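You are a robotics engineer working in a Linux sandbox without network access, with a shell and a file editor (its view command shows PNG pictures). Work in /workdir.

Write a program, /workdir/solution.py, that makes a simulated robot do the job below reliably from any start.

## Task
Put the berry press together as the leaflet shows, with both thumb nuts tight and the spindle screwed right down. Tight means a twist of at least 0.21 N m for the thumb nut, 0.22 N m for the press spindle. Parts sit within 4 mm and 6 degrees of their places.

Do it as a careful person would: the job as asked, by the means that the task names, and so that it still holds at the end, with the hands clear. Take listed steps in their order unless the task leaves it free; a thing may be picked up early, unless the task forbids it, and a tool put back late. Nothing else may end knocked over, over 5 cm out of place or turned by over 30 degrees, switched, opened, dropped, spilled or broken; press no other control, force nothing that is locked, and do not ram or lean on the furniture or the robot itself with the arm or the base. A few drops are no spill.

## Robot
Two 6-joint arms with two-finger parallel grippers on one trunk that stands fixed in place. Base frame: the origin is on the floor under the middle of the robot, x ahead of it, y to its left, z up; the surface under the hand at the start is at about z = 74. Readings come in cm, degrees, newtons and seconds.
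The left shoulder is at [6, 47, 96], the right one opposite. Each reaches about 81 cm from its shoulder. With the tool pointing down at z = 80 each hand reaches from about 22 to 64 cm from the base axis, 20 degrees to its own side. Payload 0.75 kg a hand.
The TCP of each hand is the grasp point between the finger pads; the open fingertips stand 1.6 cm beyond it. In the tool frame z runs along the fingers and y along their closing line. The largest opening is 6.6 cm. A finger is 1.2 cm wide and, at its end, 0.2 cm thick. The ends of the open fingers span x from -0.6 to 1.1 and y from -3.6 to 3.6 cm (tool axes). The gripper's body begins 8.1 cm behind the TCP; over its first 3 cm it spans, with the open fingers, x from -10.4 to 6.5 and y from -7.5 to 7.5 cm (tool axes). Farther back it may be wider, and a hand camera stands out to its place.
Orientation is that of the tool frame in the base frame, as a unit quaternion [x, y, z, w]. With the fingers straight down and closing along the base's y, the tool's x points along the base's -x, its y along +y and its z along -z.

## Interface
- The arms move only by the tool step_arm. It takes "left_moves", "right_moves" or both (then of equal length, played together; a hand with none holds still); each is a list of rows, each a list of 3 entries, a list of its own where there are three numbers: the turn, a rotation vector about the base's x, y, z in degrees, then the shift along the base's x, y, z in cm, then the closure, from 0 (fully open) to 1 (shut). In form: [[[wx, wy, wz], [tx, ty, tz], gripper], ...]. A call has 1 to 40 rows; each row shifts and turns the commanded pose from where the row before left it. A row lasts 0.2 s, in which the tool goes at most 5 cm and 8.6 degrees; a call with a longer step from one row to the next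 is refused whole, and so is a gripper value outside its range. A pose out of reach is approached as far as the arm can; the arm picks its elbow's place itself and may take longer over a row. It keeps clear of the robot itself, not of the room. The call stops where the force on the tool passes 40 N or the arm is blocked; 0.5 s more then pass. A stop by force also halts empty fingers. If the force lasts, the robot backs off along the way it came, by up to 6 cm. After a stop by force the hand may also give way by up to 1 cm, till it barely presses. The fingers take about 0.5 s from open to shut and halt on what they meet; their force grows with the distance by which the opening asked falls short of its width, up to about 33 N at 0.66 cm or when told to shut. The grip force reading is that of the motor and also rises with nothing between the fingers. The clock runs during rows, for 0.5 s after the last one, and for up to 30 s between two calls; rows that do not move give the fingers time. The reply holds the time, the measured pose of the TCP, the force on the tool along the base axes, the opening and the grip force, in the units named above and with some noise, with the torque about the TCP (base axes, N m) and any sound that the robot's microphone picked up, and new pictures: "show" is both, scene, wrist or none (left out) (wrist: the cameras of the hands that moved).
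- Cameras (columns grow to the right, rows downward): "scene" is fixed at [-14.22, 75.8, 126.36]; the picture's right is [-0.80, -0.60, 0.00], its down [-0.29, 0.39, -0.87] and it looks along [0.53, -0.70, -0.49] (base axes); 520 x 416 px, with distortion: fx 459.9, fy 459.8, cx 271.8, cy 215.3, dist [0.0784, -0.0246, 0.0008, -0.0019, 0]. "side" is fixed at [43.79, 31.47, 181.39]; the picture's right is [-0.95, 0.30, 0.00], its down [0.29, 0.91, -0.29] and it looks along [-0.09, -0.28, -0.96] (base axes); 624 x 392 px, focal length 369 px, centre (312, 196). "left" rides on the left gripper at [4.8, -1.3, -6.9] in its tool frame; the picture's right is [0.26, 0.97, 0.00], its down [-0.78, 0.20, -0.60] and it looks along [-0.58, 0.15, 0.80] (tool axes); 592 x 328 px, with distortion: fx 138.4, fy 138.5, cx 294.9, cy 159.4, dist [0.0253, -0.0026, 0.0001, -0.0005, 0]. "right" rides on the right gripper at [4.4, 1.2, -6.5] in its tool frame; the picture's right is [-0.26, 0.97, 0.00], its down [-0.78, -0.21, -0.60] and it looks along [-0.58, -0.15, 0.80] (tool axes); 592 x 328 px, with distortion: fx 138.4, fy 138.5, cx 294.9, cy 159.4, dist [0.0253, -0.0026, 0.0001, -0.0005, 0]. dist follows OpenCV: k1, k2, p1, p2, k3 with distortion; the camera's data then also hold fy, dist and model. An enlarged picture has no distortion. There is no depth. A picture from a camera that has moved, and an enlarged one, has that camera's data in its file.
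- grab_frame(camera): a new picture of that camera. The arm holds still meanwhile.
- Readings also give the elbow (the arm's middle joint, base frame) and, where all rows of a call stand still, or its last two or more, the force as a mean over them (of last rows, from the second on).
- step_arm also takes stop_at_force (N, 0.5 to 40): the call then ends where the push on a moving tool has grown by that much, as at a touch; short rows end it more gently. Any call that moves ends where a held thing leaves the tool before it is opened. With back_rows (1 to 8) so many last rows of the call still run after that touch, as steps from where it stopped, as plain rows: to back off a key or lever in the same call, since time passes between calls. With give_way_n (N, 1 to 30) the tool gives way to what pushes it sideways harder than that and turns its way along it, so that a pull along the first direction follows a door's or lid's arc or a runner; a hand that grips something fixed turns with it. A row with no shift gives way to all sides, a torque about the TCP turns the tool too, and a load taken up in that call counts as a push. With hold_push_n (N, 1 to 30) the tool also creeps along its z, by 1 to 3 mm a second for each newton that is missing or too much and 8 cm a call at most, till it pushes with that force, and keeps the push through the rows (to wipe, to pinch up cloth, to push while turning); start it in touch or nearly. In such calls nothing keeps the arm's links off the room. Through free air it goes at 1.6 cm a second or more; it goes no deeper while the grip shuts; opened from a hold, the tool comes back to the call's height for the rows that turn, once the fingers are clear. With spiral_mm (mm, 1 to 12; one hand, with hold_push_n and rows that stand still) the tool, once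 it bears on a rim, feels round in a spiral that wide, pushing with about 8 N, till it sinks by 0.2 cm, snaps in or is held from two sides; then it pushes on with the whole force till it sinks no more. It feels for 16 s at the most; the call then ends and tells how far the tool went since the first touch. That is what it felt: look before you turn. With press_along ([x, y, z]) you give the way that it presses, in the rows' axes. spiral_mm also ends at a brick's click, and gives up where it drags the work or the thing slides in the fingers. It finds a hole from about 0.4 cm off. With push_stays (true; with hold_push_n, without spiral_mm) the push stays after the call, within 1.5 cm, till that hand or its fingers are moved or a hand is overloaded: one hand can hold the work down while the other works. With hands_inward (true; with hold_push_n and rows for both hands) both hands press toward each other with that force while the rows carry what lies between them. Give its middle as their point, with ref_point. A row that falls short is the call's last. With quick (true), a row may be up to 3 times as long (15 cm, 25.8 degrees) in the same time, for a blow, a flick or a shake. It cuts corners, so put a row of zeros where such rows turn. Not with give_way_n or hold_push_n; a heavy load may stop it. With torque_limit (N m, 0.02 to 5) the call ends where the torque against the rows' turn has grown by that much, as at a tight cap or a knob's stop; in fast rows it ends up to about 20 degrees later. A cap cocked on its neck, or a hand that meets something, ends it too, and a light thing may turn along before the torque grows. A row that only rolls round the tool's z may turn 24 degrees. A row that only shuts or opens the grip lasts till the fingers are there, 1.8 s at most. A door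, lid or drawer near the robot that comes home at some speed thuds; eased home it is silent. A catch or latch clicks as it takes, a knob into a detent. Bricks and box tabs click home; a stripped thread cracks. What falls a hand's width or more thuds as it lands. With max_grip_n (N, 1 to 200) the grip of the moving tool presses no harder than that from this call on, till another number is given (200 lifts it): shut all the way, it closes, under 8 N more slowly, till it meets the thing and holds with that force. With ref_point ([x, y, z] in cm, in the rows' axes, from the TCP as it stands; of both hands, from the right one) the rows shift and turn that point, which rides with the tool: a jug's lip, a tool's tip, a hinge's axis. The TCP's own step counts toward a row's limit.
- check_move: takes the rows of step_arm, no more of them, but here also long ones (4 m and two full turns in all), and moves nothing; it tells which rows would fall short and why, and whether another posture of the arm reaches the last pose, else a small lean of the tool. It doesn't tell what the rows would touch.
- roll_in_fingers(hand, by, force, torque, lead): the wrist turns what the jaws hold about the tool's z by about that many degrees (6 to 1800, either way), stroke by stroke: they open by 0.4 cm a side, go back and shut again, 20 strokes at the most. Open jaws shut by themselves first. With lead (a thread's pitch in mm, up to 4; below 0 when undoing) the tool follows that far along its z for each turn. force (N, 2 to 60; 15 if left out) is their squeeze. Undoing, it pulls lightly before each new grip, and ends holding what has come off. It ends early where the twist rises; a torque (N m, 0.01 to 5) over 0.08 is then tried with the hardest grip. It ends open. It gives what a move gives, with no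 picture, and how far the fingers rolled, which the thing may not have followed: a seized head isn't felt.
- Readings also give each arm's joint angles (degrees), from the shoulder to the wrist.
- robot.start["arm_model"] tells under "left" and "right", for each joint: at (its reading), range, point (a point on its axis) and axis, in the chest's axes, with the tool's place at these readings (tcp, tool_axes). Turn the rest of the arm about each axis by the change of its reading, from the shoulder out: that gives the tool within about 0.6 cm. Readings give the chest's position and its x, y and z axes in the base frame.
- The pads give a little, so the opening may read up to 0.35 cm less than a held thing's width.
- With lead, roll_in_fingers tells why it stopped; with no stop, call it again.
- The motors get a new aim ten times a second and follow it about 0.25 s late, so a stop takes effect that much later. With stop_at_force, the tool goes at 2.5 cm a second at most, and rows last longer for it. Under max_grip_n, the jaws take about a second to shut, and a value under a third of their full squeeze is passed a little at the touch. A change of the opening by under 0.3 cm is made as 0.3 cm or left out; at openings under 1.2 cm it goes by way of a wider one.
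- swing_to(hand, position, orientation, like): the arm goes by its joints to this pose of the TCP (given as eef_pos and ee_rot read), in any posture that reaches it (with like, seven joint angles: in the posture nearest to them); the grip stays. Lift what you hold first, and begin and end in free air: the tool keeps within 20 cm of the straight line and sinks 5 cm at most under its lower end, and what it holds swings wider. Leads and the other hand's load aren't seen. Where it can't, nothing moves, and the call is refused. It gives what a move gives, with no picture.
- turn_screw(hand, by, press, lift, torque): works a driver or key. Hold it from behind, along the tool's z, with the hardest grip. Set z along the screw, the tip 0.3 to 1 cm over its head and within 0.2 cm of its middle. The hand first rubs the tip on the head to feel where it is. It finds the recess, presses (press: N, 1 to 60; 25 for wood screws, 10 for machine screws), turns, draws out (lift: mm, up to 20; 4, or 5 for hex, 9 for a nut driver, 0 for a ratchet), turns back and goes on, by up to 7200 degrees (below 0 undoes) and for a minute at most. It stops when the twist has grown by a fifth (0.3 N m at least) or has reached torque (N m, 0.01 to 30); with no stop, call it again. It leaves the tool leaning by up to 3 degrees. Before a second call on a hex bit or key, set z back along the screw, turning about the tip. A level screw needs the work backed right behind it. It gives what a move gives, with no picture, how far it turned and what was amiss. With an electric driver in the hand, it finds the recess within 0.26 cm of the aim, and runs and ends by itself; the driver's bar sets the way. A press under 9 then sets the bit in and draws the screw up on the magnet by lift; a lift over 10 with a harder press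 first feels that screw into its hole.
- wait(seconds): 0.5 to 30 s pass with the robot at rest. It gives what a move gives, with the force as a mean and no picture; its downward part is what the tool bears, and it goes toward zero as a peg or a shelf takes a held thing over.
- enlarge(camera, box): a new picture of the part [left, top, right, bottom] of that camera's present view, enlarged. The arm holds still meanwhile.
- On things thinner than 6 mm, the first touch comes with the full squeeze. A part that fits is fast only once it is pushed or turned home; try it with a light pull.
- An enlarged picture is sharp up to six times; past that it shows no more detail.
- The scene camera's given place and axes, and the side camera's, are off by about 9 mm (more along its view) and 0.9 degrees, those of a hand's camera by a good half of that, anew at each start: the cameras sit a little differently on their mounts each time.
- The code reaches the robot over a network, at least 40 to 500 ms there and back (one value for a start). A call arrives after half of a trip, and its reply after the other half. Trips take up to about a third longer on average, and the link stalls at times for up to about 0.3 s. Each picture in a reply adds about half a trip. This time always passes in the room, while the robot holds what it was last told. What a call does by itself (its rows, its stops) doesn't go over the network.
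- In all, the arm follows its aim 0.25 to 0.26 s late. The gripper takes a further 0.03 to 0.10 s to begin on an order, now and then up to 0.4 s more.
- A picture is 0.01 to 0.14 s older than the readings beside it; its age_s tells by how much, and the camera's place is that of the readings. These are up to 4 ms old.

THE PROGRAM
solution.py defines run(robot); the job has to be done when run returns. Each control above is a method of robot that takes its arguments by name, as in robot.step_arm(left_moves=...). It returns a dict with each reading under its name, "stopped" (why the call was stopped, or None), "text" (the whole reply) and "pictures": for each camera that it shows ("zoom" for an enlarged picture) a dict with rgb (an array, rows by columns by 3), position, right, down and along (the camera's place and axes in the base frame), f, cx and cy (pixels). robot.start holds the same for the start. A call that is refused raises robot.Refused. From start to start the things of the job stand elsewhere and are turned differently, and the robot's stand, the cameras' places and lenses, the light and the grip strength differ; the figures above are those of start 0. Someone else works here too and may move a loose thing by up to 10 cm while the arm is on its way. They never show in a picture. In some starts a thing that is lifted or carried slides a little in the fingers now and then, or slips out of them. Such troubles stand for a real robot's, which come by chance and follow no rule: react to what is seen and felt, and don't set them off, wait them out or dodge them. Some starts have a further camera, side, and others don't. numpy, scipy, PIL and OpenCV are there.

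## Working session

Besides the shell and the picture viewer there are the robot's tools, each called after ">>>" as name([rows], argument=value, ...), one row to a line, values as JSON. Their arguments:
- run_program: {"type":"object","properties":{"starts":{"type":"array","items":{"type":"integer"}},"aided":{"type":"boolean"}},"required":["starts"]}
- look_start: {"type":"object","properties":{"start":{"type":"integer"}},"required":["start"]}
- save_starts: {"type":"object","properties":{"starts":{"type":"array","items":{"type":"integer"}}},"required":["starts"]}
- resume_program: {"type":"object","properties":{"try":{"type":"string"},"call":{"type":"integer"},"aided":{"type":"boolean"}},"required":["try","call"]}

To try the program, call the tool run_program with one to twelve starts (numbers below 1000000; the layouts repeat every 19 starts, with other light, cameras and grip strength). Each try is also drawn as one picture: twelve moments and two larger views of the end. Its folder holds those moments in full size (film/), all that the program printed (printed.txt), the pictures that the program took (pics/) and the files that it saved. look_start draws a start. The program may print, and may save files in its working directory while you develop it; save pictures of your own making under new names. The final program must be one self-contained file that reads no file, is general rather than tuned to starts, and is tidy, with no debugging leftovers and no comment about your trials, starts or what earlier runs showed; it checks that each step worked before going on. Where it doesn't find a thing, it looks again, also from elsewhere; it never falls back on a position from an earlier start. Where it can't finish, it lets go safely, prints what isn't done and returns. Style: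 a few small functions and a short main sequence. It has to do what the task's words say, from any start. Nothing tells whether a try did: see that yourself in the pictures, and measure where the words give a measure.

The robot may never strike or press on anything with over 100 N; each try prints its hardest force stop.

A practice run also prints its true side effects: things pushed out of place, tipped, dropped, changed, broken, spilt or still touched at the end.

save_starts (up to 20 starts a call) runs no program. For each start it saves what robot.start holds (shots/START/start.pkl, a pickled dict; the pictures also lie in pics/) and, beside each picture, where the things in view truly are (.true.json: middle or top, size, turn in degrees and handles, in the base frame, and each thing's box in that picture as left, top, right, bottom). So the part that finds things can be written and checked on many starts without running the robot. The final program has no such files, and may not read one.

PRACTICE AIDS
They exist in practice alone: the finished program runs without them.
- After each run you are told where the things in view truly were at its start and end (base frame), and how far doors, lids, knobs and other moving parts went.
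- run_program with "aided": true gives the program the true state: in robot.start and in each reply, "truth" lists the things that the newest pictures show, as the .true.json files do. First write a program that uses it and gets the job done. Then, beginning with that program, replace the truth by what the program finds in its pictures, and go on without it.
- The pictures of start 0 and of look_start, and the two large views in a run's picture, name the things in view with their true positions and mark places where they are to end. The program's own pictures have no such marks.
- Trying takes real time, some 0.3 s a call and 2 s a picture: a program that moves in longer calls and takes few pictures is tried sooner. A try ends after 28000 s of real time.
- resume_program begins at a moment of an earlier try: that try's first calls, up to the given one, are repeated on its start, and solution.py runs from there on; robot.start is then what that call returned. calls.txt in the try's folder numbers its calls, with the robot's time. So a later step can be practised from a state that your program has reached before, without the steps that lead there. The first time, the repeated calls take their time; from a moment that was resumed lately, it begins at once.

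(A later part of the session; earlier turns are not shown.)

```bash
cd /workdir && cat dev/core.py dev/world.py
```

```text
from collections import namedtuple

import cv2
import numpy as np
from scipy.spatial import cKDTree
from scipy.spatial.transform import Rotation


# ------------------------------------------------------------------ poses (4 x 4; cm and degrees)

def shift(x=0., y=0., z=0.):
    T = np.eye(4)
    T[:3, 3] = x, y, z
    return T


def motion(steps):
    """Poses from steps: a shift and a rotation vector."""
    steps = np.array(steps, float)
    T = np.tile(np.eye(4), steps.shape[:-1] + (1, 1))
    T[..., :3, :3] = Rotation.from_rotvec(steps[..., 3:], degrees=True).as_matrix()
    T[..., :3, 3] = steps[..., :3]
    return T


def turn(axis, angles):
    """Turns about the x (0), y (1) or z (2) axis."""
    c, s = np.cos(np.radians(angles)), np.sin(np.radians(angles))
    i, j = (axis + 1) % 3, (axis + 2) % 3
    T = np.tile(np.eye(4), np.shape(angles) + (1, 1))
    T[..., i, i], T[..., i, j], T[..., j, i], T[..., j, j] = c, -s, s, c
    return T


def rx(angles): return turn(0, angles)
def ry(angles): return turn(1, angles)
def rz(angles): return turn(2, angles)


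inv, norm = np.linalg.inv, np.linalg.norm
UP = np.array([0., 0., 1.])


def unit(v):
    return v / (norm(v, axis=-1, keepdims=True) + 1e-12)


def carry(T, points):
    return np.asarray(points, float) @ np.swapaxes(T[..., :3, :3], -1, -2) + (T[:3, 3] if T.ndim == 2 else T[..., None, :3, 3])


def gap(A, B):
    """The step (world axes) from pose A to pose B."""
    between = Rotation.from_matrix(B[..., :3, :3] @ np.swapaxes(A[..., :3, :3], -1, -2))
    return np.concatenate([B[..., :3, 3] - A[..., :3, 3], between.as_rotvec(degrees=True)], -1)


def nudge(T, steps):
    """Pose T after steps in world axes."""
    U = motion(steps) @ T
    U[..., :3, 3] = T[..., :3, 3] + np.asarray(steps)[..., :3]
    return U


def lean(T):
    """Angle between a pose's z and the vertical."""
    return np.degrees(np.arccos(np.clip(T[..., 2, 2], -1, 1)))


def grid(*axes):
    return np.stack(np.meshgrid(*axes, indexing='ij'), -1).reshape(-1, len(axes))


def span(half, step):
    n = int(np.ceil(half / step - 1e-9))
    return np.arange(-n, n + 1) * step


def spread(shifts, turns):
    """Covariance of a step."""
    return np.diag(np.r_[np.ones(3) * shifts, np.ones(3) * turns] ** 2)


# ------------------------------------------------------------------ shapes

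COLOUR = dict(  # of a side, of a top
    wood=((180, 130, 80), (225, 185, 130)), board=((110, 85, 65), (135, 100, 82)), table=((110, 150, 125),) * 2,
    blue=((45, 60, 75), (90, 112, 138)), steel=((65, 68, 70), (215, 215, 215)), brass=((160, 125, 35), (230, 195, 80)),
    dark=((40, 40, 42),) * 2, hole=((40, 28, 20),) * 2, rod=((100, 88, 80),) * 2, bright=((205, 205, 208),) * 2,
    shade=((50, 58, 68),) * 2)


class Solid:
    """A convex body spanned over a stack of rings of points."""

    def __init__(self, stuff, rings, smooth=False):
        rings = np.asarray(rings, float)
        self.stuff, self.points = stuff, rings.reshape(-1, 3)
        self.centre = self.points.mean(0)
        self.radius = norm(self.points - self.centre, axis=1).max()
        after = np.roll(rings, -1, 1)
        sides = np.cross(after[1:] - rings[:-1], rings[1:] - after[:-1])
        caps = np.cross(rings[[0, -1]], after[[0, -1]]).sum(1)
        normals = unit(np.vstack([sides.reshape(-1, 3), caps]))
        on = np.vstack([rings[:-1].reshape(-1, 3), rings[[0, -1], 0]])
        self.normals = normals * np.sign(((on - self.centre) * normals).sum(1))[:, None]
        self.offsets = (self.normals * on).sum(1)
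        m, n = rings.shape[:2]
        face = np.arange((m - 1) * n).reshape(m - 1, n)
        below, above = np.vstack([np.full(n, face.size), face]), np.vstack([face, np.full(n, face.size + 1)])
        self.a = np.vstack([self.points, rings[:-1].reshape(-1, 3)])
        self.b = np.vstack([after.reshape(-1, 3), rings[1:].reshape(-1, 3)])
        self.faces = np.c_[np.r_[below.ravel(), face.ravel()], np.r_[above.ravel(), np.roll(face, 1, 1).ravel()]]
        self.crease = np.r_[np.ones(m * n, bool), np.full(face.size, not smooth)]


def block(stuff, levels, at=shift()):
    """levels: (half x, half y, z) from the bottom up."""
    return Solid(stuff, carry(at, [[(x, y, z), (-x, y, z), (-x, -y, z), (x, -y, z)] for x, y, z in levels]))


def box(stuff, xs, ys, zs):
    return block(stuff, [(np.ptp(xs) / 2, np.ptp(ys) / 2, z) for z in zs], shift(np.mean(xs), np.mean(ys)))


def lathe(stuff, levels, at=shift(), n=24):
    """levels: (radius, z) from the bottom up."""
    a, k = np.arange(n) * 2 * np.pi / n, 2 / (1 + np.cos(np.pi / n))
    return Solid(stuff, carry(at, [np.c_[k * r * np.cos(a), k * r * np.sin(a), np.full(n, z)] for r, z in levels]), True)


def ring(stuff, profile, n=8):
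    """A ring of n straight walls with this cross-section (distance from the axis, z)."""
    t = np.tan(np.pi / n)
    return [Solid(stuff, carry(rz(360 * k / n), [[(r, s * t * r, z) for r, z in profile] for s in (-1, 1)])) for k in range(n)]


class Model:
    """Solids that move together, with their edges (from a to b) and a cloud of points along these."""

    def __init__(self, solids):
        self.solids = solids
        self.a, self.b, self.crease = (np.concatenate([getattr(s, k) for s in solids]) for k in ('a', 'b', 'crease'))
        self.normals = np.concatenate([s.normals[s.faces] for s in solids])
        self.centres, self.radii = np.array([s.centre for s in solids]), np.array([s.radius for s in solids])
        dense = np.vstack([np.linspace(a, b, int(norm(b - a) / 0.4) + 2) for a, b in zip(self.a, self.b)])
        self.cloud = dense[np.unique(np.round(dense / 0.5), axis=0, return_index=True)[1]]
        self.low, self.high = self.a.min(0), self.a.max(0)
        self.middle, self.corners = (self.low + self.high) / 2, grid(*np.c_[self.low, self.high])


def cast(scene, eye, rays):
    """Depth, colour and index in the scene (a list of model and pose) of what each ray from the eye meets first."""
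    depth, colour, which = np.full(len(rays), 1e3), np.zeros((len(rays), 3)), np.full(len(rays), -1)
    for index, (model, T) in enumerate(scene):
        origin, ways = carry(inv(T), eye), rays @ T[:3, :3]
        to = model.centres - origin
        near = (to * to).sum(1) - (ways @ to.T) ** 2 < model.radii ** 2
        for k in np.flatnonzero(near.any(0)):
            solid, i = model.solids[k], np.flatnonzero(near[:, k])
            slope = ways[i] @ solid.normals.T
            t = (solid.offsets - solid.normals @ origin) / np.where(slope == 0, 1e-9, slope)
            entries = np.where(slope < 0, t, -1e9)
            entry = entries.max(1)
            hit = (entry < np.where(slope >= 0, t, 1e9).min(1)) & (entry > 0) & (entry < depth[i] - 1e-4)
            lit = np.clip(solid.normals[entries[hit].argmax(1)] @ T[2, :3], 0, 1) ** 4
            i = i[hit]
            depth[i], which[i], colour[i] = entry[hit], index, np.c_[1 - lit, lit] @ COLOUR[solid.stuff]
    return depth, colour, which


# ------------------------------------------------------------------ edges in pictures

Edges = namedtuple('Edges', 'thing point along step')


class View:
    """A picture without distortion. `read` is the camera's pose as given, `pose` as believed."""

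    def __init__(self, picture):
        self.f = np.array([picture['f'], picture.get('fy', picture['f'])])
        self.c = np.array([picture['cx'], picture['cy']]) - 0.5
        rgb = np.ascontiguousarray(picture['rgb'])
        self.size, valid = np.array(rgb.shape[1::-1]), np.ones(rgb.shape[:2], np.uint8)
        if picture.get('dist') is not None:
            K = np.array([[self.f[0], 0, self.c[0]], [0, self.f[1], self.c[1]], [0, 0, 1]])
            maps = cv2.initUndistortRectifyMap(K, np.array(picture['dist'], float), None, K, tuple(self.size), cv2.CV_32FC1)
            rgb = cv2.remap(rgb, *maps, cv2.INTER_CUBIC, borderMode=cv2.BORDER_REPLICATE)
            valid = cv2.remap(valid, *maps, cv2.INTER_NEAREST)
        self.valid = cv2.erode(np.pad(valid, 1), np.ones((7, 7)))
        self.rgb, self.maps = cv2.GaussianBlur(rgb.astype(np.float32), (0, 0), 0.8), {}
        self.read = shift(*picture['position'])
        self.read[:3, :3] = Rotation.from_matrix(np.c_[picture['right'], picture['down'], picture['along']]).as_matrix()
        self.pose = self.read

    def project(self, points):
        p = carry(inv(self.pose), points)
        return p[..., :2] / np.maximum(p[..., 2:], 0.05) * self.f + self.c

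    def rays(self, pixels):
        return unit(np.c_[(pixels - self.c) / self.f, np.ones(len(pixels))]) @ self.pose[:3, :3].T

    def inside(self, pixels):
        u, v = np.clip(pixels + 1.5, 0, self.size + 1).astype(int).T
        return self.valid[v, u] > 0

    def across(self, point, along):
        """The normals of edges in the picture."""
        return unit(self.project(point + 0.01 * along) - self.project(point))[:, ::-1] * [1, -1]

    def outline(self, scene, wanted, spacing=4):
        """Points on the visible edges of the wanted things, with the step of colour to be expected at each."""
        eye, found = self.pose[:3, 3], []
        for index in wanted:
            model, T = scene[index]
            front = np.einsum('efk,ek->ef', model.normals, carry(inv(T), eye) - model.a) > 0
            edge = np.where(model.crease, front.any(1), front[:, 0] != front[:, 1])
            a, b = carry(T, model.a[edge]), carry(T, model.b[edge])
            depth = np.maximum(((a + b) / 2 - eye) @ self.pose[:3, 2], 4)
            length = np.minimum(norm(self.project(a) - self.project(b), axis=1), 2 * norm(a - b, axis=1) * self.f[0] / depth)
            total = np.r_[0, np.cumsum(length)]
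            marks = np.arange(spacing / 2, total[-1], spacing)
            k = np.searchsorted(total, marks) - 1
            found.append((np.full(len(k), index), a[k] + ((marks - total[k]) / length[k])[:, None] * (b - a)[k], unit(b - a)[k]))
        thing, point, along = (np.concatenate(x) for x in zip(*found))
        keep = self.inside(self.project(point)) & ((point - eye) @ self.pose[:3, 2] > 1)
        thing, point, along = thing[keep], point[keep], along[keep]
        pixel, across = self.project(point), self.across(point, along)
        beside = np.vstack([self.rays(pixel + s * across) for s in (-0.05, 0.05, -1.2, 1.2)])
        depth, colour, which = (x.reshape(4, len(point), *x.shape[1:]) for x in cast(scene, eye, beside))
        step = colour[1] - colour[0]
        keep = (np.abs(depth[:2].min(0) - norm(point - eye, axis=1)) < 0.15) & (which >= 0).all(0) & (norm(step, axis=1) > 18)
        keep &= norm(step - colour[3] + colour[2], axis=1) < 0.6 * norm(step, axis=1)
        return Edges(thing[keep], point[keep], along[keep], step[keep])

    def match(self, edges, reach):
        """For each edge point: the normal, how many pixels along it the picture has that edge, and a weight."""
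        across = self.across(edges.point, edges.along)
        comb = grid(np.arange(-reach - 2, reach + 3), [-1.3, 0, 1.3])
        pixels = self.project(edges.point)[:, None] + comb @ np.stack([across, across[:, ::-1] * [1, -1]], 1)
        colour = cv2.remap(self.rgb, pixels.astype(np.float32), None, cv2.INTER_LINEAR, borderMode=cv2.BORDER_REPLICATE)
        colour = colour.reshape(len(across), -1, 3, 3).mean(2)
        change = np.einsum('ntc,nc->nt', colour[:, 2:] - colour[:, :-2], unit(edges.step))
        strength = 2 * change / (colour[:, 2:] + colour[:, :-2] + 60).mean(2)
        worth = np.minimum(strength[:, 1:-1], 0.5) * (change[:, 1:-1] >= change[:, :-2]) * (change[:, 1:-1] > change[:, 2:])
        t = np.arange(-reach, reach + 1)
        i, k = np.arange(len(across)), (worth * np.exp(-(t / reach) ** 2)).argmax(1)
        before, peak, after = change[i, k], change[i, k + 1], change[i, k + 2]
        miss = t[k] + np.clip(0.5 * (before - after) / np.minimum(before - 2 * peak + after, -1e-6), -0.5, 0.5)
        return across, miss, np.clip((worth[i, k] - 0.05) / 0.2, 0, 1)

    def pull(self, point, across, frame):
        """Pixels that edge points move along their normals per step in a frame's axes."""
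        p = carry(inv(self.pose), point)
        g = across * self.f / p[:, 2:]
        way = np.c_[g, -(g * p[:, :2]).sum(1) / p[:, 2]] @ self.pose[:3, :3].T @ frame[:3, :3]
        return np.c_[way, np.radians(np.cross(carry(inv(frame), point), way))]

    def edge_map(self, tint, sector, scale):
        """A shrunken map of how strong a step of this tint and direction is near each pixel."""
        if (tint, scale) not in self.maps:
            small = cv2.resize(self.rgb, None, fx=scale, fy=scale, interpolation=cv2.INTER_AREA)
            tinted, level = small @ unit(np.array(tint, np.float32)), 4 * small.mean(2) + 120
            self.maps[tint, scale] = [cv2.Sobel(tinted, -1, *d) / level for d in ((1, 0), (0, 1))]
        if (tint, sector, scale) not in self.maps:
            (gx, gy), c, s = self.maps[tint, scale], float(np.cos(sector * np.pi / 8)), float(np.sin(sector * np.pi / 8))
            strength = np.clip((gx * c + gy * s - 1.2 * np.abs(gy * c - gx * s)) * 1000, 0, 255).astype(np.uint8)
            self.maps[tint, sector, scale] = np.pad(cv2.GaussianBlur(cv2.dilate(strength, np.ones((3, 3))), (3, 3), 0.7), 1)
        return self.maps[tint, sector, scale]

    def rate(self, edges, moves, slack):
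        """How well the edges lie on the picture's, to within `slack` pixels, after each of the moves."""
        if not len(edges.point):
            return np.zeros(len(moves))
        across, scale = self.across(edges.point, edges.along), min(1., 2. / slack)
        sectors = np.round(np.arctan2(across[:, 1], across[:, 0]) * 8 / np.pi) % 16
        tints = np.round(edges.step / np.abs(edges.step).max(1, keepdims=True))
        keys, key_of = np.unique(np.c_[tints, sectors].astype(int), axis=0, return_inverse=True)
        maps = np.array([self.edge_map(tuple(key[:3]), key[3], scale) for key in keys])
        K = np.diag([*self.f * scale, 1])
        K[:2, 2] = (self.c + 0.5) * scale + 1
        cameras = (K @ (inv(self.pose) @ moves)[:, :3]).astype(np.float32)
        points, scores = np.c_[edges.point, np.ones(len(across))].T.astype(np.float32), []
        for chunk in np.array_split(cameras, 1 + len(moves) * len(across) // 200000):
            p = chunk @ points
            u, v = (np.clip(p[:, i] / np.maximum(p[:, 2], 0.1), 0, maps.shape[2 - i] - 1).astype(np.int32) for i in (0, 1))
            scores.append(maps[key_of.ravel(), v, u].mean(1) / 255)
        return np.concatenate(scores)
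from core import *


# ------------------------------------------------------------------ the press
# The world's frame has its origin on the board, under the middle of the press's base.

BOARD, TABLE_Z = ((-18.9, 10.9), (-38.85, 38.85)), -1.2
RACK = [shift(-7.5 + 7 * i, 17 + 5.5 * j) @ rz(-90) for j in range(4) for i in range(2)]
POST_STANDS = [shift(7.5, 20), shift(7.5, 28)]
HOLDER = shift(5, -33)
RODS = [shift(y=8.6), shift(y=-8.6)]
ROD_TOP, BEAM_TOP = 16.4, 14.95


def base_solids():
    """The tray with its pockets, the rods on their blocks and the spout."""
    solids = [lathe('shade', [(7.09, 0.3), (7.09, 2.02)], n=32), lathe('blue', [(3.63, 1.9), (3.63, 2.03)])]
    solids += ring('blue', [(6.87, 0.3), (7.19, 0.3), (7.19, 2.51), (6.87, 2.51)], 32)
    solids += ring('steel', [(5.25, 2), (5.76, 2), (5.76, 3.81), (5.37, 3.81), (5.25, 3.56)])
    solids += ring('steel', [(3.33, 2), (3.75, 2), (3.75, 3.56), (3.63, 3.81), (3.33, 3.81)])
    c, s = np.cos(np.pi / 8), np.sin(np.pi / 8)
    wedge = [[(w / s, 0, z), (5.4, (w - 5.4 * s) / c, z), (5.4, (5.4 * s - w) / c, z)] for w, z in ((1.29, 2), (1.29, 3.56), (1.41, 3.81))]
    solids += [Solid('steel', carry(rz(22.5 + 45 * k), wedge)) for k in range(8)]
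    for rod in RODS:
        solids += [block('blue', [(2.14, 1.78, 0), (2.14, 1.78, 1.95)], rod), lathe('rod', [(0.39, 1.95), (0.39, 15.05)], rod, 16),
                   lathe('bright', [(0.39, 15.05), (0.39, 16.15), (0.3, ROD_TOP)], rod, 16)]
    return solids + [box('blue', (-9.97, -7.1), (-1.11, 1.11), (1.13, 2.07))]


def board_solids():
    """The board with the racks and the spindle's holder."""
    return [box('board', *BOARD, (TABLE_Z, 0)), lathe('wood', [(1.7, 0), (1.7, 3.2)], HOLDER), lathe('hole', [(0.7, 3.1), (0.7, 3.205)], HOLDER),
            *(block('wood', [(1.3, 1.85, 0), (1.3, 1.85, 1.38)], slot) for slot in RACK),
            *(block('hole', [(0.75, 1.3, 1.3), (0.75, 1.3, 1.385)], slot) for slot in RACK)]


FIXED = Model(base_solids() + board_solids())
TABLE = Model([box('table', (-25, 60), (-80, 80), (-3, TABLE_Z))])


def floor_at(points):
    """Height of the board or the table under these points."""
    x, y = points[..., 0], points[..., 1]
    return np.where((x > BOARD[0][0]) & (x < BOARD[0][1]) & (np.abs(y) < BOARD[1][1]), 0, TABLE_Z)


# ------------------------------------------------------------------ the gripper (tool axes)

PAD_X, TIP_Z, WIDEST = 0.3, 1.65, 6.6
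BODY = [((-1.8, 2.3), (-7.5, 7.5), (-10.7, -8.1)), ((-2.9, 3.5), (-5, 5), (-10.7, -9.7)),  # rail and its plate,
        ((2, 6.3), (-2.6, 2.6), (-10.8, -7.8)), ((-10.4, 0), (-2.4, 2.4), (-15.5, -8.8)),  # the two cameras,
        ((-3, 3), (-3, 3), (-24, -10))]                                                    # the wrist
BODY_MODEL = Model([box('dark', *limits) for limits in BODY])


def finger(side):
    rings = [[(PAD_X + a * wide, side * y, z) for a, y in ((-1, inner), (1, inner), (1, outer), (-1, outer))]
             for wide, inner, outer, z in ((0.6, 0, 0.04, TIP_Z), (1.7, 0.25, 2.09, -3.5), (2.9, 0.4, 2.8, -5), (2.7, 0.4, 2.8, -8.1))]
    return Model([Solid('dark', rings[i:i + 2]) for i in range(3)])


FINGERS = {side: finger(side) for side in (1, -1)}


def gripper_room(points, opening):
    """About how far points (tool axes) are from the gripper; its body counts as 3 mm larger."""
    x, y, z = points[..., 0], np.abs(points[..., 1]), points[..., 2]
    back, out = np.minimum(TIP_Z - z, 6.5), y - opening / 2
    room = np.maximum(np.maximum(np.abs(z + 3.2) - 4.85, np.abs(x - PAD_X) - 0.6 - 0.2 * back - 0.02 * back ** 2), np.maximum(-out, out - 0.2 - 0.38 * back))
    for (x0, x1), (_, y1), (z0, z1) in BODY:
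        room = np.minimum(room, np.maximum(np.maximum(np.maximum(x0 - x, x - x1), np.maximum(z0 - z, z - z1)), y - y1) - 0.3)
    return room


def open_room(points):
    """How far points are from the board, the table and the leaflet that leans behind them."""
    return np.minimum(points[..., 2] - floor_at(points), 13.5 + 0.55 * points[..., 2] - points[..., 0])


def tool_room(tools, openings, cloud):
    """The least distance from the gripper to its surroundings, for each tool pose."""
    openings = np.broadcast_to(openings, len(tools))
    tips = grid([-0.3, 0.9], [-0.5, 0.5], [TIP_Z]) * np.c_[np.ones(len(tools)), openings + 0.4, np.ones(len(tools))][:, None]
    room = np.minimum(open_room(carry(tools, tips)).min(1), open_room(carry(tools, BODY_MODEL.a[:, :3])).min(1) - 0.3)
    for i, (tool, opening) in enumerate(zip(tools, openings)):
        if room[i] > 0:
            points = (cloud - tool[:3, 3]) @ tool[:3, :3]
            near = points[(points[:, 2] < 3) & (np.abs(points[:, 1]) < 9)]
            room[i] = gripper_room(near, opening).min(initial=room[i])
    return room


# ------------------------------------------------------------------ the parts

Spot = namedtuple('Spot', 'pose rise rest cost', defaults=(0, None, 0))
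Spot.__doc__ = """Where a part is let go, how far it slides down to get there, how it rests then, and how little that is liked."""
PLAY = 0.9  # the fingers open this much wider than what they take


class Kind:
    """A sort of part: its shape, how often it repeats in a turn, how it rests on a flat, and its grasps.

    holds: (frame whose y is the closing line, width, distance of that frame past the TCP, cost)."""

    def __init__(self, name, solids, repeats, rests, holds):
        self.name, self.model, self.round = name, Model(solids), repeats > 2
        self.turns = rz(np.arange(repeats) * 360 / repeats)
        self.rests = [shift(z=-carry(T, self.model.a)[:, 2].min()) @ T for T in rests]
        tilts = ry(np.arange(0, 360, 7.5))
        grasps = np.concatenate([frame @ tilts @ shift(-PAD_X, 0, -depth) for frame, _, depth, _ in holds])
        widths, costs = (np.repeat([hold[k] for hold in holds], len(tilts)) for k in (1, 3))
        free = gripper_room(carry(inv(grasps), self.model.cloud), widths[:, None] + 0.3).min(1) > 0.1
        self.grasps, self.widths, self.costs = grasps[free], widths[free], costs[free]

    def nearest(self, pose, to):
        """Of the poses that look the same as `pose`, the one that is turned most like `to`."""
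        if not self.round:
            alike = pose @ self.turns
            return alike[np.einsum('nij,ij->n', alike[:, :3, :3], to[:3, :3]).argmax()]
        R = pose[:3, :3].T @ to[:3, :3]
        return pose @ rz(np.degrees(np.arctan2(R[1, 0] - R[0, 1], R[0, 0] + R[1, 1])))


def bore(radius, height, at=shift()):
    return lathe('hole', [(radius, -0.005), (radius, height + 0.005)], at, 16)


STAVE = Kind('stave', [block('wood', [(0.7, 1.25, 0), (0.7, 1.25, 6.38)]), block('wood', [(0.38, 1.25, 6.38), (0.38, 1.25, 7.65), (0.13, 1.05, 8.2)])],
             2, [rx(90), ry(90)],
             [(shift(z=5.6) @ rz(90), 1.4, 0.8, 0), (shift(z=7.2) @ rz(90), 0.76, 1.0, 0.5), (shift(z=5.6), 2.5, 0.8, 0.3), (shift(z=7.0), 2.5, 1.0, 0.6)])
HOOP = Kind('hoop', ring('steel', [(4.94, 0), (5.47, 0), (5.47, 1.6), (4.94, 1.6)]) + [box('steel', (s * 5.4, s * 8.07), (-0.68, 0.68), (0, 1.6)) for s in (-1, 1)],
            2, [shift()], [(shift(x, 0, 0.95), 1.36, 1.05, 0) for x in (-6.7, 6.7)])
RAM = Kind('ram', [lathe('wood', [(2.85, 0), (3.19, 0.34), (3.19, 1.4)], n=32), lathe('wood', [(1.2, 1.4), (1.2, 9.5)])],
           24, [shift()], [(shift(z=8.2), 2.4, 0.7, 0), (shift(z=6), 2.4, 0.7, 0.3)])
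POST = Kind('post', [lathe('wood', [(1.2, 0), (1.2, 11)]), bore(0.44, 11)],
            24, [shift(), ry(90)], [(shift(z=z), 2.4, 0.4, cost) for z, cost in ((9.5, 0.3), (7.5, 0), (5.5, 0.1))])
BEAM = Kind('beam', [box('blue', (-1.6, 1.6), (-10.2, 10.2), (0, 2)), bore(0.65, 2)] + [bore(0.47, 2, rod) for rod in RODS],
            2, [shift(), ry(90)],
            [(shift(0, y, 1.1) @ rz(90), 3.2, 0.9, (y / 4) ** 2) for y in span(6, 2)] + [(shift(x, 0, 1) @ rx(90), 2, 0.9, 0) for x in (-0.7, 0.7)])
NUT = Kind('nut', [lathe('brass', [(0.78, 0), (0.78, 0.5)]), lathe('brass', [(1.42, 0.5), (1.42, 1.6)]), bore(0.4, 1.6)],
           24, [shift(), ry(90), ry(180)], [(shift(z=1.05), 2.84, 1.0, 0)])
SPINDLE = Kind('spindle', [block('wood', [(3, 0.55, 5.2), (3.2, 0.75, 5.4), (3.2, 0.75, 6.8), (3, 0.55, 7)]), lathe('bright', [(1.1, 3.05), (1.1, 5.2)]),
                           lathe('bright', [(0.3, 0), (0.59, 0.68), (0.59, 3.05)], n=16)],
               2, [rx(90)], [(shift(z=6.1), 1.5, 0.8, 0), (shift(z=3.9) @ rz(90), 2.2, 0.9, 0.3)])

SEATS = {  # in the leaflet's order
    STAVE: [Spot(rz(45 * k) @ shift(4.5, 0, 2), 1.8) for k in range(8)],
    HOOP: [Spot(shift(z=8.38), 1.8)],
    RAM: [Spot(shift(z=2), 8.2)],
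    POST: [Spot(rod @ shift(z=1.95), ROD_TOP - 1.95) for rod in RODS],
    BEAM: [Spot(shift(z=BEAM_TOP - 2), ROD_TOP - BEAM_TOP + 2)],
    NUT: [Spot(rod @ shift(z=BEAM_TOP), ROD_TOP - BEAM_TOP) for rod in RODS],
    SPINDLE: [Spot(shift(z=BEAM_TOP - 3.05), 3.05)]}
SOCKETS = {STAVE: [Spot(slot, 1.4) for slot in RACK], SPINDLE: [Spot(HOLDER @ shift(z=0.15) @ rz(a), 3.05) for a in range(0, 180, 20)]}


class Part:
    """doubt: the covariance of a step in the part's own axes. seat: its place in the press, once it is there."""

    def __init__(self, kind, pose, doubt):
        self.kind, self.pose, self.doubt, self.seat = kind, pose, doubt, None

    @property
    def middle(self):
        return carry(self.pose, self.kind.model.middle)

    @property
    def corners(self):
        return carry(self.pose, self.kind.model.corners)
```

```bash
cd /workdir && cat dev/arm.py dev/plan.py; cat dev/offl.py dev/offl2.py dev/offl3.py dev/base0.py dev/ld.py dev/mock.py
```

```text
from world import *


# ------------------------------------------------------------------ one arm
# Joints: waist, shoulder (from upright), elbow (from straight), forearm roll, wrist pitch, wrist roll.

STICTION = np.array([0.12, 0.85, 0.35, 0.12, 0.15, 0.12])  # how far a joint's aim must lead it before it moves


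def ease(s):
    s = np.clip(s, 0, 1)
    return s * s * (3 - 2 * s)


class Hand:
    """An arm with its gripper and camera, in the world's frame.

    errors: true less read, as learnt from the pictures: six joints, the shoulder's place, a step of the camera's mount."""

    def __init__(self, robot, side, base):
        self.robot, self.side, self.base = robot, side, base
        model = robot.start['arm_model'][side]
        points = np.array(model['point'] + [model['tcp']])[[1, 3, 5, 7]]
        self.shoulder, self.lengths = points[0] + robot.start['chest position'], norm(np.diff(points, axis=0), axis=1)
        self.errors, self.doubt = np.zeros(15), np.diag(np.square([1.5, 1.5, 2, 4, 3, 4, 1, 1, 1, .4, .4, .4, .3, .3, .3]))
        self.closure, self.load, self.hold = 0., None, None
        self.read, self.lead = self.solve(self.read_pose(robot.start)), np.zeros(6)
        self.note(robot.start)
        self.mount = inv(self.read_pose(robot.start)) @ View(robot.start['pictures'][side]).read
        self.lens = View(robot.start['pictures'][side])

    # -- kinematics in the robot's base frame, and in the world's

    def chain(self, q):
        upper, fore, hand = self.lengths
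        waist, shoulder, elbow, roll, pitch, twist = np.moveaxis(q, -1, 0)
        return shift(*self.shoulder) @ rz(waist) @ ry(shoulder) @ shift(z=upper) @ ry(elbow) @ shift(z=fore) @ rz(roll) @ ry(pitch) @ shift(z=hand) @ rz(twist)

    def solve(self, T):
        upper, fore, hand = self.lengths
        x, y, z = np.moveaxis(T[..., :3, 3] - hand * T[..., :3, 2] - self.shoulder, -1, 0)
        elbow = np.arccos(np.clip((x * x + y * y + z * z - upper ** 2 - fore ** 2) / (2 * upper * fore), -1, 1))
        shoulder = np.arctan2(np.hypot(x, y), z) - np.arctan2(fore * np.sin(elbow), upper + fore * np.cos(elbow))
        R = ry(-np.degrees(shoulder + elbow)) @ rz(-np.degrees(np.arctan2(y, x))) @ T
        return np.degrees(np.stack([np.arctan2(y, x), shoulder, elbow, np.arctan2(R[..., 1, 2], R[..., 0, 2]),
                                    np.arccos(np.clip(R[..., 2, 2], -1, 1)), np.arctan2(R[..., 2, 1], -R[..., 2, 0])], -1))

    def tool_at(self, read, errors=None):
        errors = self.errors if errors is None else errors
        return self.base @ shift(*errors[6:9]) @ self.chain(read + errors[:6])

    def camera_at(self, read, errors=None):
        errors = self.errors if errors is None else errors
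        return self.tool_at(read, errors) @ self.mount @ motion(errors[9:])

    def joints_for(self, tools):
        """The readings at which the tool truly has these poses."""
        return self.solve(inv(self.base @ shift(*self.errors[6:9])) @ tools) - self.errors[:6]

    def slopes(self, frame_at):
        """Steps of the tool or the camera, in its own axes, per unit of each error."""
        moved = np.array([frame_at(self.read, self.errors + 0.01 * e) for e in np.eye(15)])
        return gap(shift(), inv(frame_at(self.read)) @ moved).T / 0.01

    @property
    def pose(self):
        return self.tool_at(self.read)

    def strain(self, tools):
        """How awkward these tool poses are for the arm; infinite where it can't hold them well."""
        _, shoulder, elbow, roll, pitch, twist = np.moveaxis(self.joints_for(tools), -1, 0)
        cost = (np.maximum(48 - elbow, 0) / 16) ** 2 + ((180 - lean(tools)) / 40) ** 2 + (roll / 60) ** 2 + (20 / pitch) ** 2 + (twist / 150) ** 4
        fine = (elbow > 26) & (elbow < 135) & (shoulder < 77) & (np.abs(roll) < 150) & (pitch > 16) & (pitch < 118) & (np.abs(twist) < 165)
        return np.where(fine & (lean(tools) > 95), cost, np.inf)

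    # -- readings

    def read_pose(self, reply):
        T = shift(*reply[self.side + '_eef_pos'])
        T[:3, :3] = Rotation.from_quat(reply[self.side + '_ee_rot']).as_matrix()
        return T

    def moved_to(self, read):
        travel = np.abs(read - self.read).max() / 30
        self.doubt = self.doubt + np.diag(np.square([.1, .2, .2, .2, .3, .2, .1, .1, .1, 0, 0, 0, 0, 0, 0])) * (0.1 + travel)
        self.lead, self.read = self.lead - (read - self.read), read
        self.carry_load()

    def carry_load(self):
        if self.load:
            self.load.pose = self.pose @ self.hold

    def note(self, reply):
        self.moved_to(self.solve(self.read_pose(reply)))
        self.opening, self.torque = reply[self.side + '_finger_gap'], np.array(reply[self.side + '_ft_torque'])

    # -- moving

    def follow(self, path, touching=False, **options):
        """Runs through joint readings, a row each, with every joint's aim leading by its stiction.

        `lead` keeps track of that lead; while touching it also holds what the soft joints give way."""
        aims, lead, turned_at = [self.read + self.lead], self.lead, self.read
        for q in path:
            moves = np.abs(q - turned_at) > 0.04
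            lead, turned_at = np.where(moves, np.sign(q - turned_at) * STICTION, np.clip(lead, -STICTION, STICTION)), np.where(moves, q, turned_at)
            aims.append(q + lead)
        poses = self.chain(np.array(aims))
        steps = gap(poses[:-1], poses[1:])
        parts = np.ceil(np.maximum(norm(steps[:, :3], axis=1) / 4.9, norm(steps[:, 3:], axis=1) / 8.5) + 1e-6).astype(int)
        rows = [[list(step[3:]), list(step[:3]), self.closure] for step in np.repeat(steps / parts[:, None], parts, axis=0)]
        self.lead = aims[-1] - self.read
        for first in range(0, len(rows), 40):
            reply = self.robot.step_arm(**{self.side + '_moves': rows[first:first + 40]}, **options)
            self.note(reply)
            if reply['stopped']:
                self.lead = np.zeros(6)
                return reply['stopped']
        if not touching:
            self.lead = np.clip(self.lead, -STICTION, STICTION)

    def line(self, goal, pace=1.5):
        """Joint readings along the straight way to a pose, at about `pace` cm a row."""
        step = gap(self.pose, goal)
        rows = 1 + int(np.ceil(max(norm(step[:3]) / pace, norm(step[3:]) / 4)))
        return self.joints_for(nudge(self.pose, ease(np.arange(1, rows + 1) / rows)[:, None] * step))

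    def move(self, goal, within=0.3, point=(0, 0, 0), pace=1.5):
        """Goes straight to a pose, and on till this point of the tool is that close to its place sideways."""
        for _ in range(5):
            miss = carry(goal, point) - carry(self.pose, point)
            if norm(miss * [1, 1, 0.4]) < within and norm(gap(self.pose, goal)[3:]) < 0.5 + 4 * within:
                return True
            if self.follow(self.line(goal, pace)):
                return False
        return norm(gap(self.pose, goal)[:3]) < 0.5 + within

    def open_to(self, opening, **options):
        self.closure = float(np.clip(1 - opening / WIDEST, 0, 1))
        self.note(self.robot.step_arm(**{self.side + '_moves': [[[0, 0, 0], [0, 0, 0], self.closure]]}, **options))

    def picture(self, points=None):
        """What the hand's camera sees; enlarged to these points, if any are given."""
        if points is None:
            view = View(self.robot.grab_frame(camera=self.side)['pictures'][self.side])
        else:
            size, self.lens.pose = self.lens.size, self.camera_at(self.read)
            pixels = np.clip(self.lens.project(points), 0, size)
            half = size / 2 * np.clip(((np.ptp(pixels, axis=0) + 16) / size).max(), 1 / 5, 1)
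            middle = np.clip((pixels.min(0) + pixels.max(0)) / 2, half, size - half)
            frame = np.round(np.r_[middle - half, middle + half]).astype(int).tolist()
            view = View(self.robot.enlarge(camera=self.side, box=frame)['pictures']['zoom'])
        self.moved_to(self.solve(view.read @ inv(self.mount)))
        view.hand, view.joints, view.opening = self, self.read, self.opening
        view.pose = self.camera_at(self.read)
        return view

    def scene(self, read, opening):
        tool = self.tool_at(read)
        return [(FINGERS[side], tool @ shift(y=side * opening / 2)) for side in (1, -1)]
from arm import *


# ------------------------------------------------------------------ planning

Hop = namedtuple('Hop', 'hand grasp width spot goal')
Hop.__doc__ = """One pick and place: the tool's pose in the part's axes, and the part's pose where it is let go."""


def way_out(tools):
    """The way on which open fingers leave what lies between them: as nearly up as their closing line allows."""
    closing = tools[..., :3, 1]
    return unit(UP - closing * closing[..., 2:])


def backed(tools, distance):
    result = tools.copy()
    result[..., :3, 3] += way_out(tools) * np.asarray(distance)[..., None]
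    return result


def hover_height(kind, pose, tools):
    """How far the fingers have to back off to be clear of the part."""
    tips = tools[..., :3, 3] + TIP_Z * tools[..., :3, 2]
    return np.clip(carry(pose, kind.model.cloud)[:, 2].max() - tips[..., 2] + 1.5, 3, 8)


def levelled(kind, pose):
    """A round part's pose, spun so that its y is level."""
    side = np.cross(UP, pose[:3, 2])
    if not kind.round or norm(side) < 0.03:
        return pose
    x, y, _ = side @ pose[:3, :3]
    return pose @ rz(np.degrees(np.arctan2(-x, y)))


def grasp_costs(hand, kind, pose, rise, cloud):
    """The cost of every grasp (rows) on every look-alike (columns) of a part at this pose."""
    tools = pose @ kind.turns @ kind.grasps[:, None]
    costs = hand.strain(tools) + (np.abs(tools[..., 2, 1]) / 0.5) ** 2
    some = np.nonzero(costs < 12)
    tools, opening = tools[some], kind.widths[some[0]] + PLAY
    stages = [tools, backed(tools, 1.2), backed(tools, hover_height(kind, pose, tools)), shift(z=rise / 2 + 0.7) @ tools, shift(z=rise + 1.5) @ tools]
    cost = np.max([costs[some]] + [hand.strain(stage) for stage in (stages[2], stages[4])], axis=0)
    cloud = cloud[norm(cloud - pose[:3, 3], axis=1) < 26 + rise]
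    room = np.where(cost < 12, 2., 0)
    for k, stage in enumerate(stages):
        free = room > 0.1
        around = np.vstack([cloud, carry(pose, kind.model.cloud)]) if k in (1, 2) else cloud
        room[free] = np.minimum(room[free], tool_room(stage[free], opening[free], around))
    costs = np.full(costs.shape, np.inf)
    costs[some] = np.where(room > 0.1, cost + (0.25 / np.maximum(room, 0.1)) ** 2, np.inf)
    return costs


def parking(kind, cloud):
    """Free spots where a part can be put down, to be taken again otherwise or by the other hand."""
    around = cKDTree(cloud[cloud[:, 2] > 0.3])
    spots = [spot for spot in SOCKETS.get(kind, []) if around.query(carry(spot.pose, [0, 0, 5.5]))[0] > 1.6]
    places = sorted(grid(np.arange(-16, 9, 3), np.arange(-30, 31, 3)), key=lambda p: np.hypot(p[0] + 14, p[1]))
    for index, rest in enumerate(kind.rests[:2] if kind not in SOCKETS else []):
        for yaw in [0] if kind.round and not index else range(0, 360 if kind.round else 180, 30):
            chosen = []
            for x, y in places:
                pose = shift(x, y) @ rz(yaw) @ rest
                points = carry(pose, kind.model.cloud[::3])
                if len(chosen) < 4 and all(np.hypot(x - u, y - v) > 8 for u, v in chosen) and floor_at(points * 1.03).min() == 0 \
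                        and around.query(points, distance_upper_bound=2.5)[0].min() > 2.5:
                    chosen.append((x, y))
                    spots.append(Spot(pose, cost=3 * index))
    return spots


def plan(hands, part, seat, cloud):
    """The first hop of the cheapest chain of hops that brings the part to its seat, or None."""
    kind = part.kind
    sockets = [spot for spot in SOCKETS.get(kind, []) + SEATS[kind] if norm(carry(spot.pose, kind.model.middle) - part.middle) < 1.5]
    start = Spot(levelled(kind, part.pose), sockets[0].rise if sockets else 0)
    spots, tables = [], []
    for batch in (lambda: [start, seat]), (lambda: parking(kind, cloud)):
        for spot in batch():
            spots.append(spot)
            tables.append([grasp_costs(hand, kind, spot.pose, spot.rise, cloud) for hand in hands])
        best = np.min(tables, axis=3)
        hops = best[:, None] + best + kind.costs + np.array([spot.cost + 4 for spot in spots])[:, None, None]
        cheapest, onward = hops.min((2, 3)), np.where(np.arange(len(spots)) == 1, 0, np.inf)
        for _ in range(3):
            onward = np.minimum(onward, (cheapest + onward).min(1))
        to = (cheapest[0] + onward).argmin()
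        if cheapest[0, to] + onward[to] < 11:
            break
    if np.isfinite(cheapest[0, to] + onward[to]):
        h, g = np.unravel_index(hops[0, to].argmin(), hops.shape[2:])
        taken, put = (kind.turns[tables[k][h][g].argmin()] for k in (0, to))
        grasp = inv(part.pose) @ start.pose @ taken @ kind.grasps[g]
        return Hop(hands[h], grasp, kind.widths[g], spots[to], spots[to].pose @ put @ kind.grasps[g] @ inv(grasp))


def route(hand, goal, cloud):
    """Joint readings for a way through free air to these, raised as far as is needed to pass over things."""
    def path(rise, rows):
        s = np.arange(1, rows + 1)[:, None] / rows
        wait = 0.12 if rise else 0
        return hand.read + (goal - hand.read) * ease((s - wait) / (1 - 2 * wait)) + ease(np.minimum(s, 1 - s) / 0.3) * rise * np.array([0, -1, 0, 0, 0.4, 0])

    def room(tools):
        free = tool_room(tools, max(hand.opening, WIDEST * (1 - hand.closure)), cloud)
        if hand.load:
            points = carry(tools @ hand.hold, hand.load.kind.model.cloud[::2])
            free = np.minimum(free, np.minimum(tree.query(points, distance_upper_bound=3)[0], open_room(points)).min(1))
        return free

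    tree, ends = cKDTree(cloud), hand.tool_at(np.array([hand.read, goal]))
    tried = []
    for rise in (0, 3, 6, 10, 15, 22):
        tools = hand.tool_at(path(rise, 40))
        from_ends = norm(tools[:, None, :3, 3] - ends[:, :3, 3], axis=2)
        lack = (np.minimum(1.5, (np.minimum(room(ends), 1.5) - 0.3 + 0.2 * from_ends).min(1)) - room(tools)).max()
        steps = gap(tools[:-1], tools[1:])
        tried.append((lack, rise, 1 + int(40 * max(norm(steps[:, :3], axis=1).max() / 4, norm(steps[:, 3:], axis=1).max() / 8))))
        if lack < 0:
            break
    _, rise, rows = min(tried)
    return path(rise, max(rows, 3))
import pickle,json,glob,time,sys
from plan import *
np.set_printoptions(precision=1,suppress=True,linewidth=200)
B={0:(45,7),7:(45,7),10:(45,7),1:(45,2),11:(45,2),2:(50,-8),3:(40,-8),15:(40,-8),4:(40,2),5:(40,2),8:(40,2),6:(55,-3),9:(45,-13),16:(45,-13),12:(45,-3),13:(45,-3),14:(55,2),17:(55,2),18:(45,-8)}
KIND={'oak stave':STAVE,'basket hoop':HOOP,'press ram':RAM,'hollow post':POST,'press beam':BEAM,'thumb nut':NUT,'press spindle':SPINDLE}
def truth(s):
    T={}
    for f in glob.glob(f'/workdir/shots/{s}/pics/*.true.json'):
        for t in json.load(open(f))['things']: T[tuple(t['centre'])]=t
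    return list(T.values())
if __name__=='__main__':
  for s in range(19):
    print(s,B[s],'; '.join(f"{t['name'].split()[1]} {np.array(t['centre'])-[*B[s],75.2]} y{t['yaw']:.0f} t{t['tilt']}" for t in truth(s) if KIND[t['name']] not in(STAVE,POST)))
from offl import *
class Fake:
    def __init__(s,n): s.start=pickle.load(open(f'/workdir/shots/{n}/start.pkl','rb'))
def parts_of(s):
    out=[]
    for t in truth(s):
        k=KIND[t['name']]; c=np.array(t['centre'])-[*B[s],75.2]; R=rz(t['yaw']+(90 if k in(HOOP,BEAM) else 0))
        if k is SPINDLE and t['tilt']: R=R@rx(t['tilt'])
        elif t['tilt']: R=(rx(t['tilt']*-np.sign(c[1])) if abs(c[1])>38 else ry(-t['tilt']))@R
        out.append(Part(k,shift(*c)@R@shift(*-k.model.middle),None))
    return out
def cloud_of(parts,skip,base):
    pl=carry(base,grid([18],np.arange(-60,60,1.),[77.5,83.5]))
    return np.vstack([FIXED.cloud,pl]+[carry(p.pose,p.kind.model.cloud) for p in parts if p is not skip])
if __name__=='__main__':
 for s in map(int,sys.argv[1:]):
    t0=time.time(); base=shift(-B[s][0],-B[s][1],-75.2); hands=[Hand(Fake(s),h,base) for h in('left','right')]; parts=parts_of(s); line=f'{s} {B[s]}'
    for kind,seats in SEATS.items():
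        line+=f'\n  {kind.name}:'
        if kind is STAVE: seats=[seats[k] for k in (7,0,6,1,5,2,4,3)]
        for seat in seats:
            part=min((p for p in parts if p.kind is kind and not p.seat),key=lambda p:norm(p.middle-seat.pose[:3,3]))
            for n in range(4):
                hop=plan(hands,part,seat,cloud_of(parts,part,base))
                if hop is None: line+=' NONE'; break
                a,b=part.pose@hop.grasp,hop.goal@hop.grasp
                line+=f" {hop.hand.side[0].upper()}{hop.width:.1f}/{180-lean(a):.0f}>{180-lean(b):.0f}e{hop.hand.joints_for(b)[2]:.0f}"
                part.pose=hop.goal
                if hop.spot is seat: break
            part.seat=seat; part.pose=seat.pose; line+=' |'
    print(line.replace('\n ',' '),f'{time.time()-t0:.0f}s',flush=True)
from offl2 import *
for s in (0,1,2,3,4,6,9,12,14,18):
    base=shift(-B[s][0],-B[s][1],-75.2); hands=[Hand(Fake(s),h,base) for h in('left','right')]; print(B[s])
    for up in(0,0.9):
      line=''
      for k,seat in enumerate(SEATS[STAVE]):
        line+=f' |{k}'
        for h in hands:
            c=grasp_costs(h,STAVE,shift(z=up)@seat.pose,1.8-up,FIXED.cloud).min(1)+STAVE.costs; g=c.argmin()
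            if np.isfinite(c[g]): line+=f" {h.side[0].upper()}{'w' if STAVE.widths[g]>2 else 't'}{180-lean(STAVE.grasps[g]):.0f}:{c[g]:.1f}"
      print(line)
import numpy as np, cv2, pickle, time, os
from scipy.spatial.transform import Rotation as Rot
np.set_printoptions(precision=2,suppress=True,linewidth=200)
LOG=[]
class Rec:
    def __init__(s,robot):
        s.r=robot; s.start=robot.start; s.Refused=robot.Refused; s.last=dict(robot.start); LOG.append(('start',{},robot.start))
    def __getattr__(s,n):
        f=getattr(s.r,n)
        def g(**k):
            t=time.time(); r=f(**k); LOG.append((n,k,r,time.time()-t)); s.last.update(r); return r
        return g
def save():
    pickle.dump(LOG,open('log.pkl','wb'))
def pose(R,h):
    return np.array(R.last[h+'_eef_pos']),Rot.from_quat(R.last[h+'_ee_rot'])
DOWN=Rot.from_quat([0,1,0,0])
def down(yaw=0,pitch=0):
    return Rot.from_euler('z',yaw,degrees=True)*Rot.from_euler('y',pitch,degrees=True)*DOWN
def go(R,h,p,q,g=0,n=None,**k):
    p0,q0=pose(R,h); d=np.array(p)-p0; w=np.degrees((q*q0.inv()).as_rotvec())
    n=n or int(max(1,np.ceil(np.linalg.norm(d)/3),np.ceil(np.linalg.norm(w)/7)))
    return R.step_arm(**{h+'_moves':[[list(w/n),list(d/n),g]]*n},**k)
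def err(R,h,p,q):
    p0,q0=pose(R,h); return np.r_[p0-p,np.degrees((q0*q.inv()).as_rotvec())]
def proj(pic,P):
    v=np.atleast_2d(P)-pic['position']; x=v@pic['right']/(v@pic['along']); y=v@pic['down']/(v@pic['along'])
    if 'dist' in pic:
        k=pic['dist']; r2=x*x+y*y; s=1+k[0]*r2+k[1]*r2*r2; x,y=x*s+2*k[2]*x*y+k[3]*(r2+2*x*x),y*s+k[2]*(r2+2*y*y)+2*k[3]*x*y
    return np.c_[x*pic['f']+pic['cx'],y*pic.get('fy',pic['f'])+pic['cy']]
def zoom(R,cam,pic,P,z):
    H,W=pic['rgb'].shape[:2]; u,v=proj(pic,P)[0]; w,h=W/z/2,H/z/2
    u=np.clip(u,w,W-w); v=np.clip(v,h,H-h)
    return R.enlarge(camera=cam,box=[int(round(u-w)),int(round(v-h)),int(round(u+w)),int(round(v+h))])
import pickle,numpy as np,cv2
def pics(run):
    L=pickle.load(open(f'/workdir/runs/{run}/log.pkl','rb')); out=[]; last={}
    for l in L:
        last={**last,**{k:v for k,v in l[2].items() if k!='pictures'}}
        for k,p in (l[2].get('pictures') or {}).items():
            p=dict(p); p['cam']=l[1].get('camera',k); p['zoom']=k=='zoom'; p['st']=last; out.append(p)
    return out
def mont(ims,cols,path='/tmp/a.png',s=1,rgb=True):
    ims=[i['rgb'] if isinstance(i,dict) else i for i in ims]
    H=max(i.shape[0] for i in ims);W=max(i.shape[1] for i in ims); rows=(len(ims)+cols-1)//cols
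    M=np.zeros((rows*H,cols*W,3),np.uint8)
    for k,i in enumerate(ims):
        if i.ndim==2: i=np.dstack([i]*3)
        M[k//cols*H:k//cols*H+i.shape[0],k%cols*W:k%cols*W+i.shape[1]]=i
    if s!=1: M=cv2.resize(M,None,fx=s,fy=s,interpolation=cv2.INTER_CUBIC if s>1 else cv2.INTER_AREA)
    cv2.imwrite(path,M[...,::-1] if rgb else M)
import pickle,sys,numpy as np,runpy,os
class Mock:
    class Refused(Exception): pass
    def __init__(s,n): s.start=pickle.load(open(f'/workdir/shots/{n}/start.pkl','rb'))
    def step_arm(s,**k):
        for h in('left_moves','right_moves'):
            if h in k:
                assert 1<=len(k[h])<=40
                for w,t,g in k[h]: assert np.linalg.norm(w)<=8.6 and np.linalg.norm(t)<=5 and 0<=g<=1,(w,t,g)
        return s.start
    def __getattr__(s,n): return lambda **k:s.start
os.chdir('/tmp'); runpy.run_path('/workdir/solution.py')['run'](Mock(int(sys.argv[1])))
```

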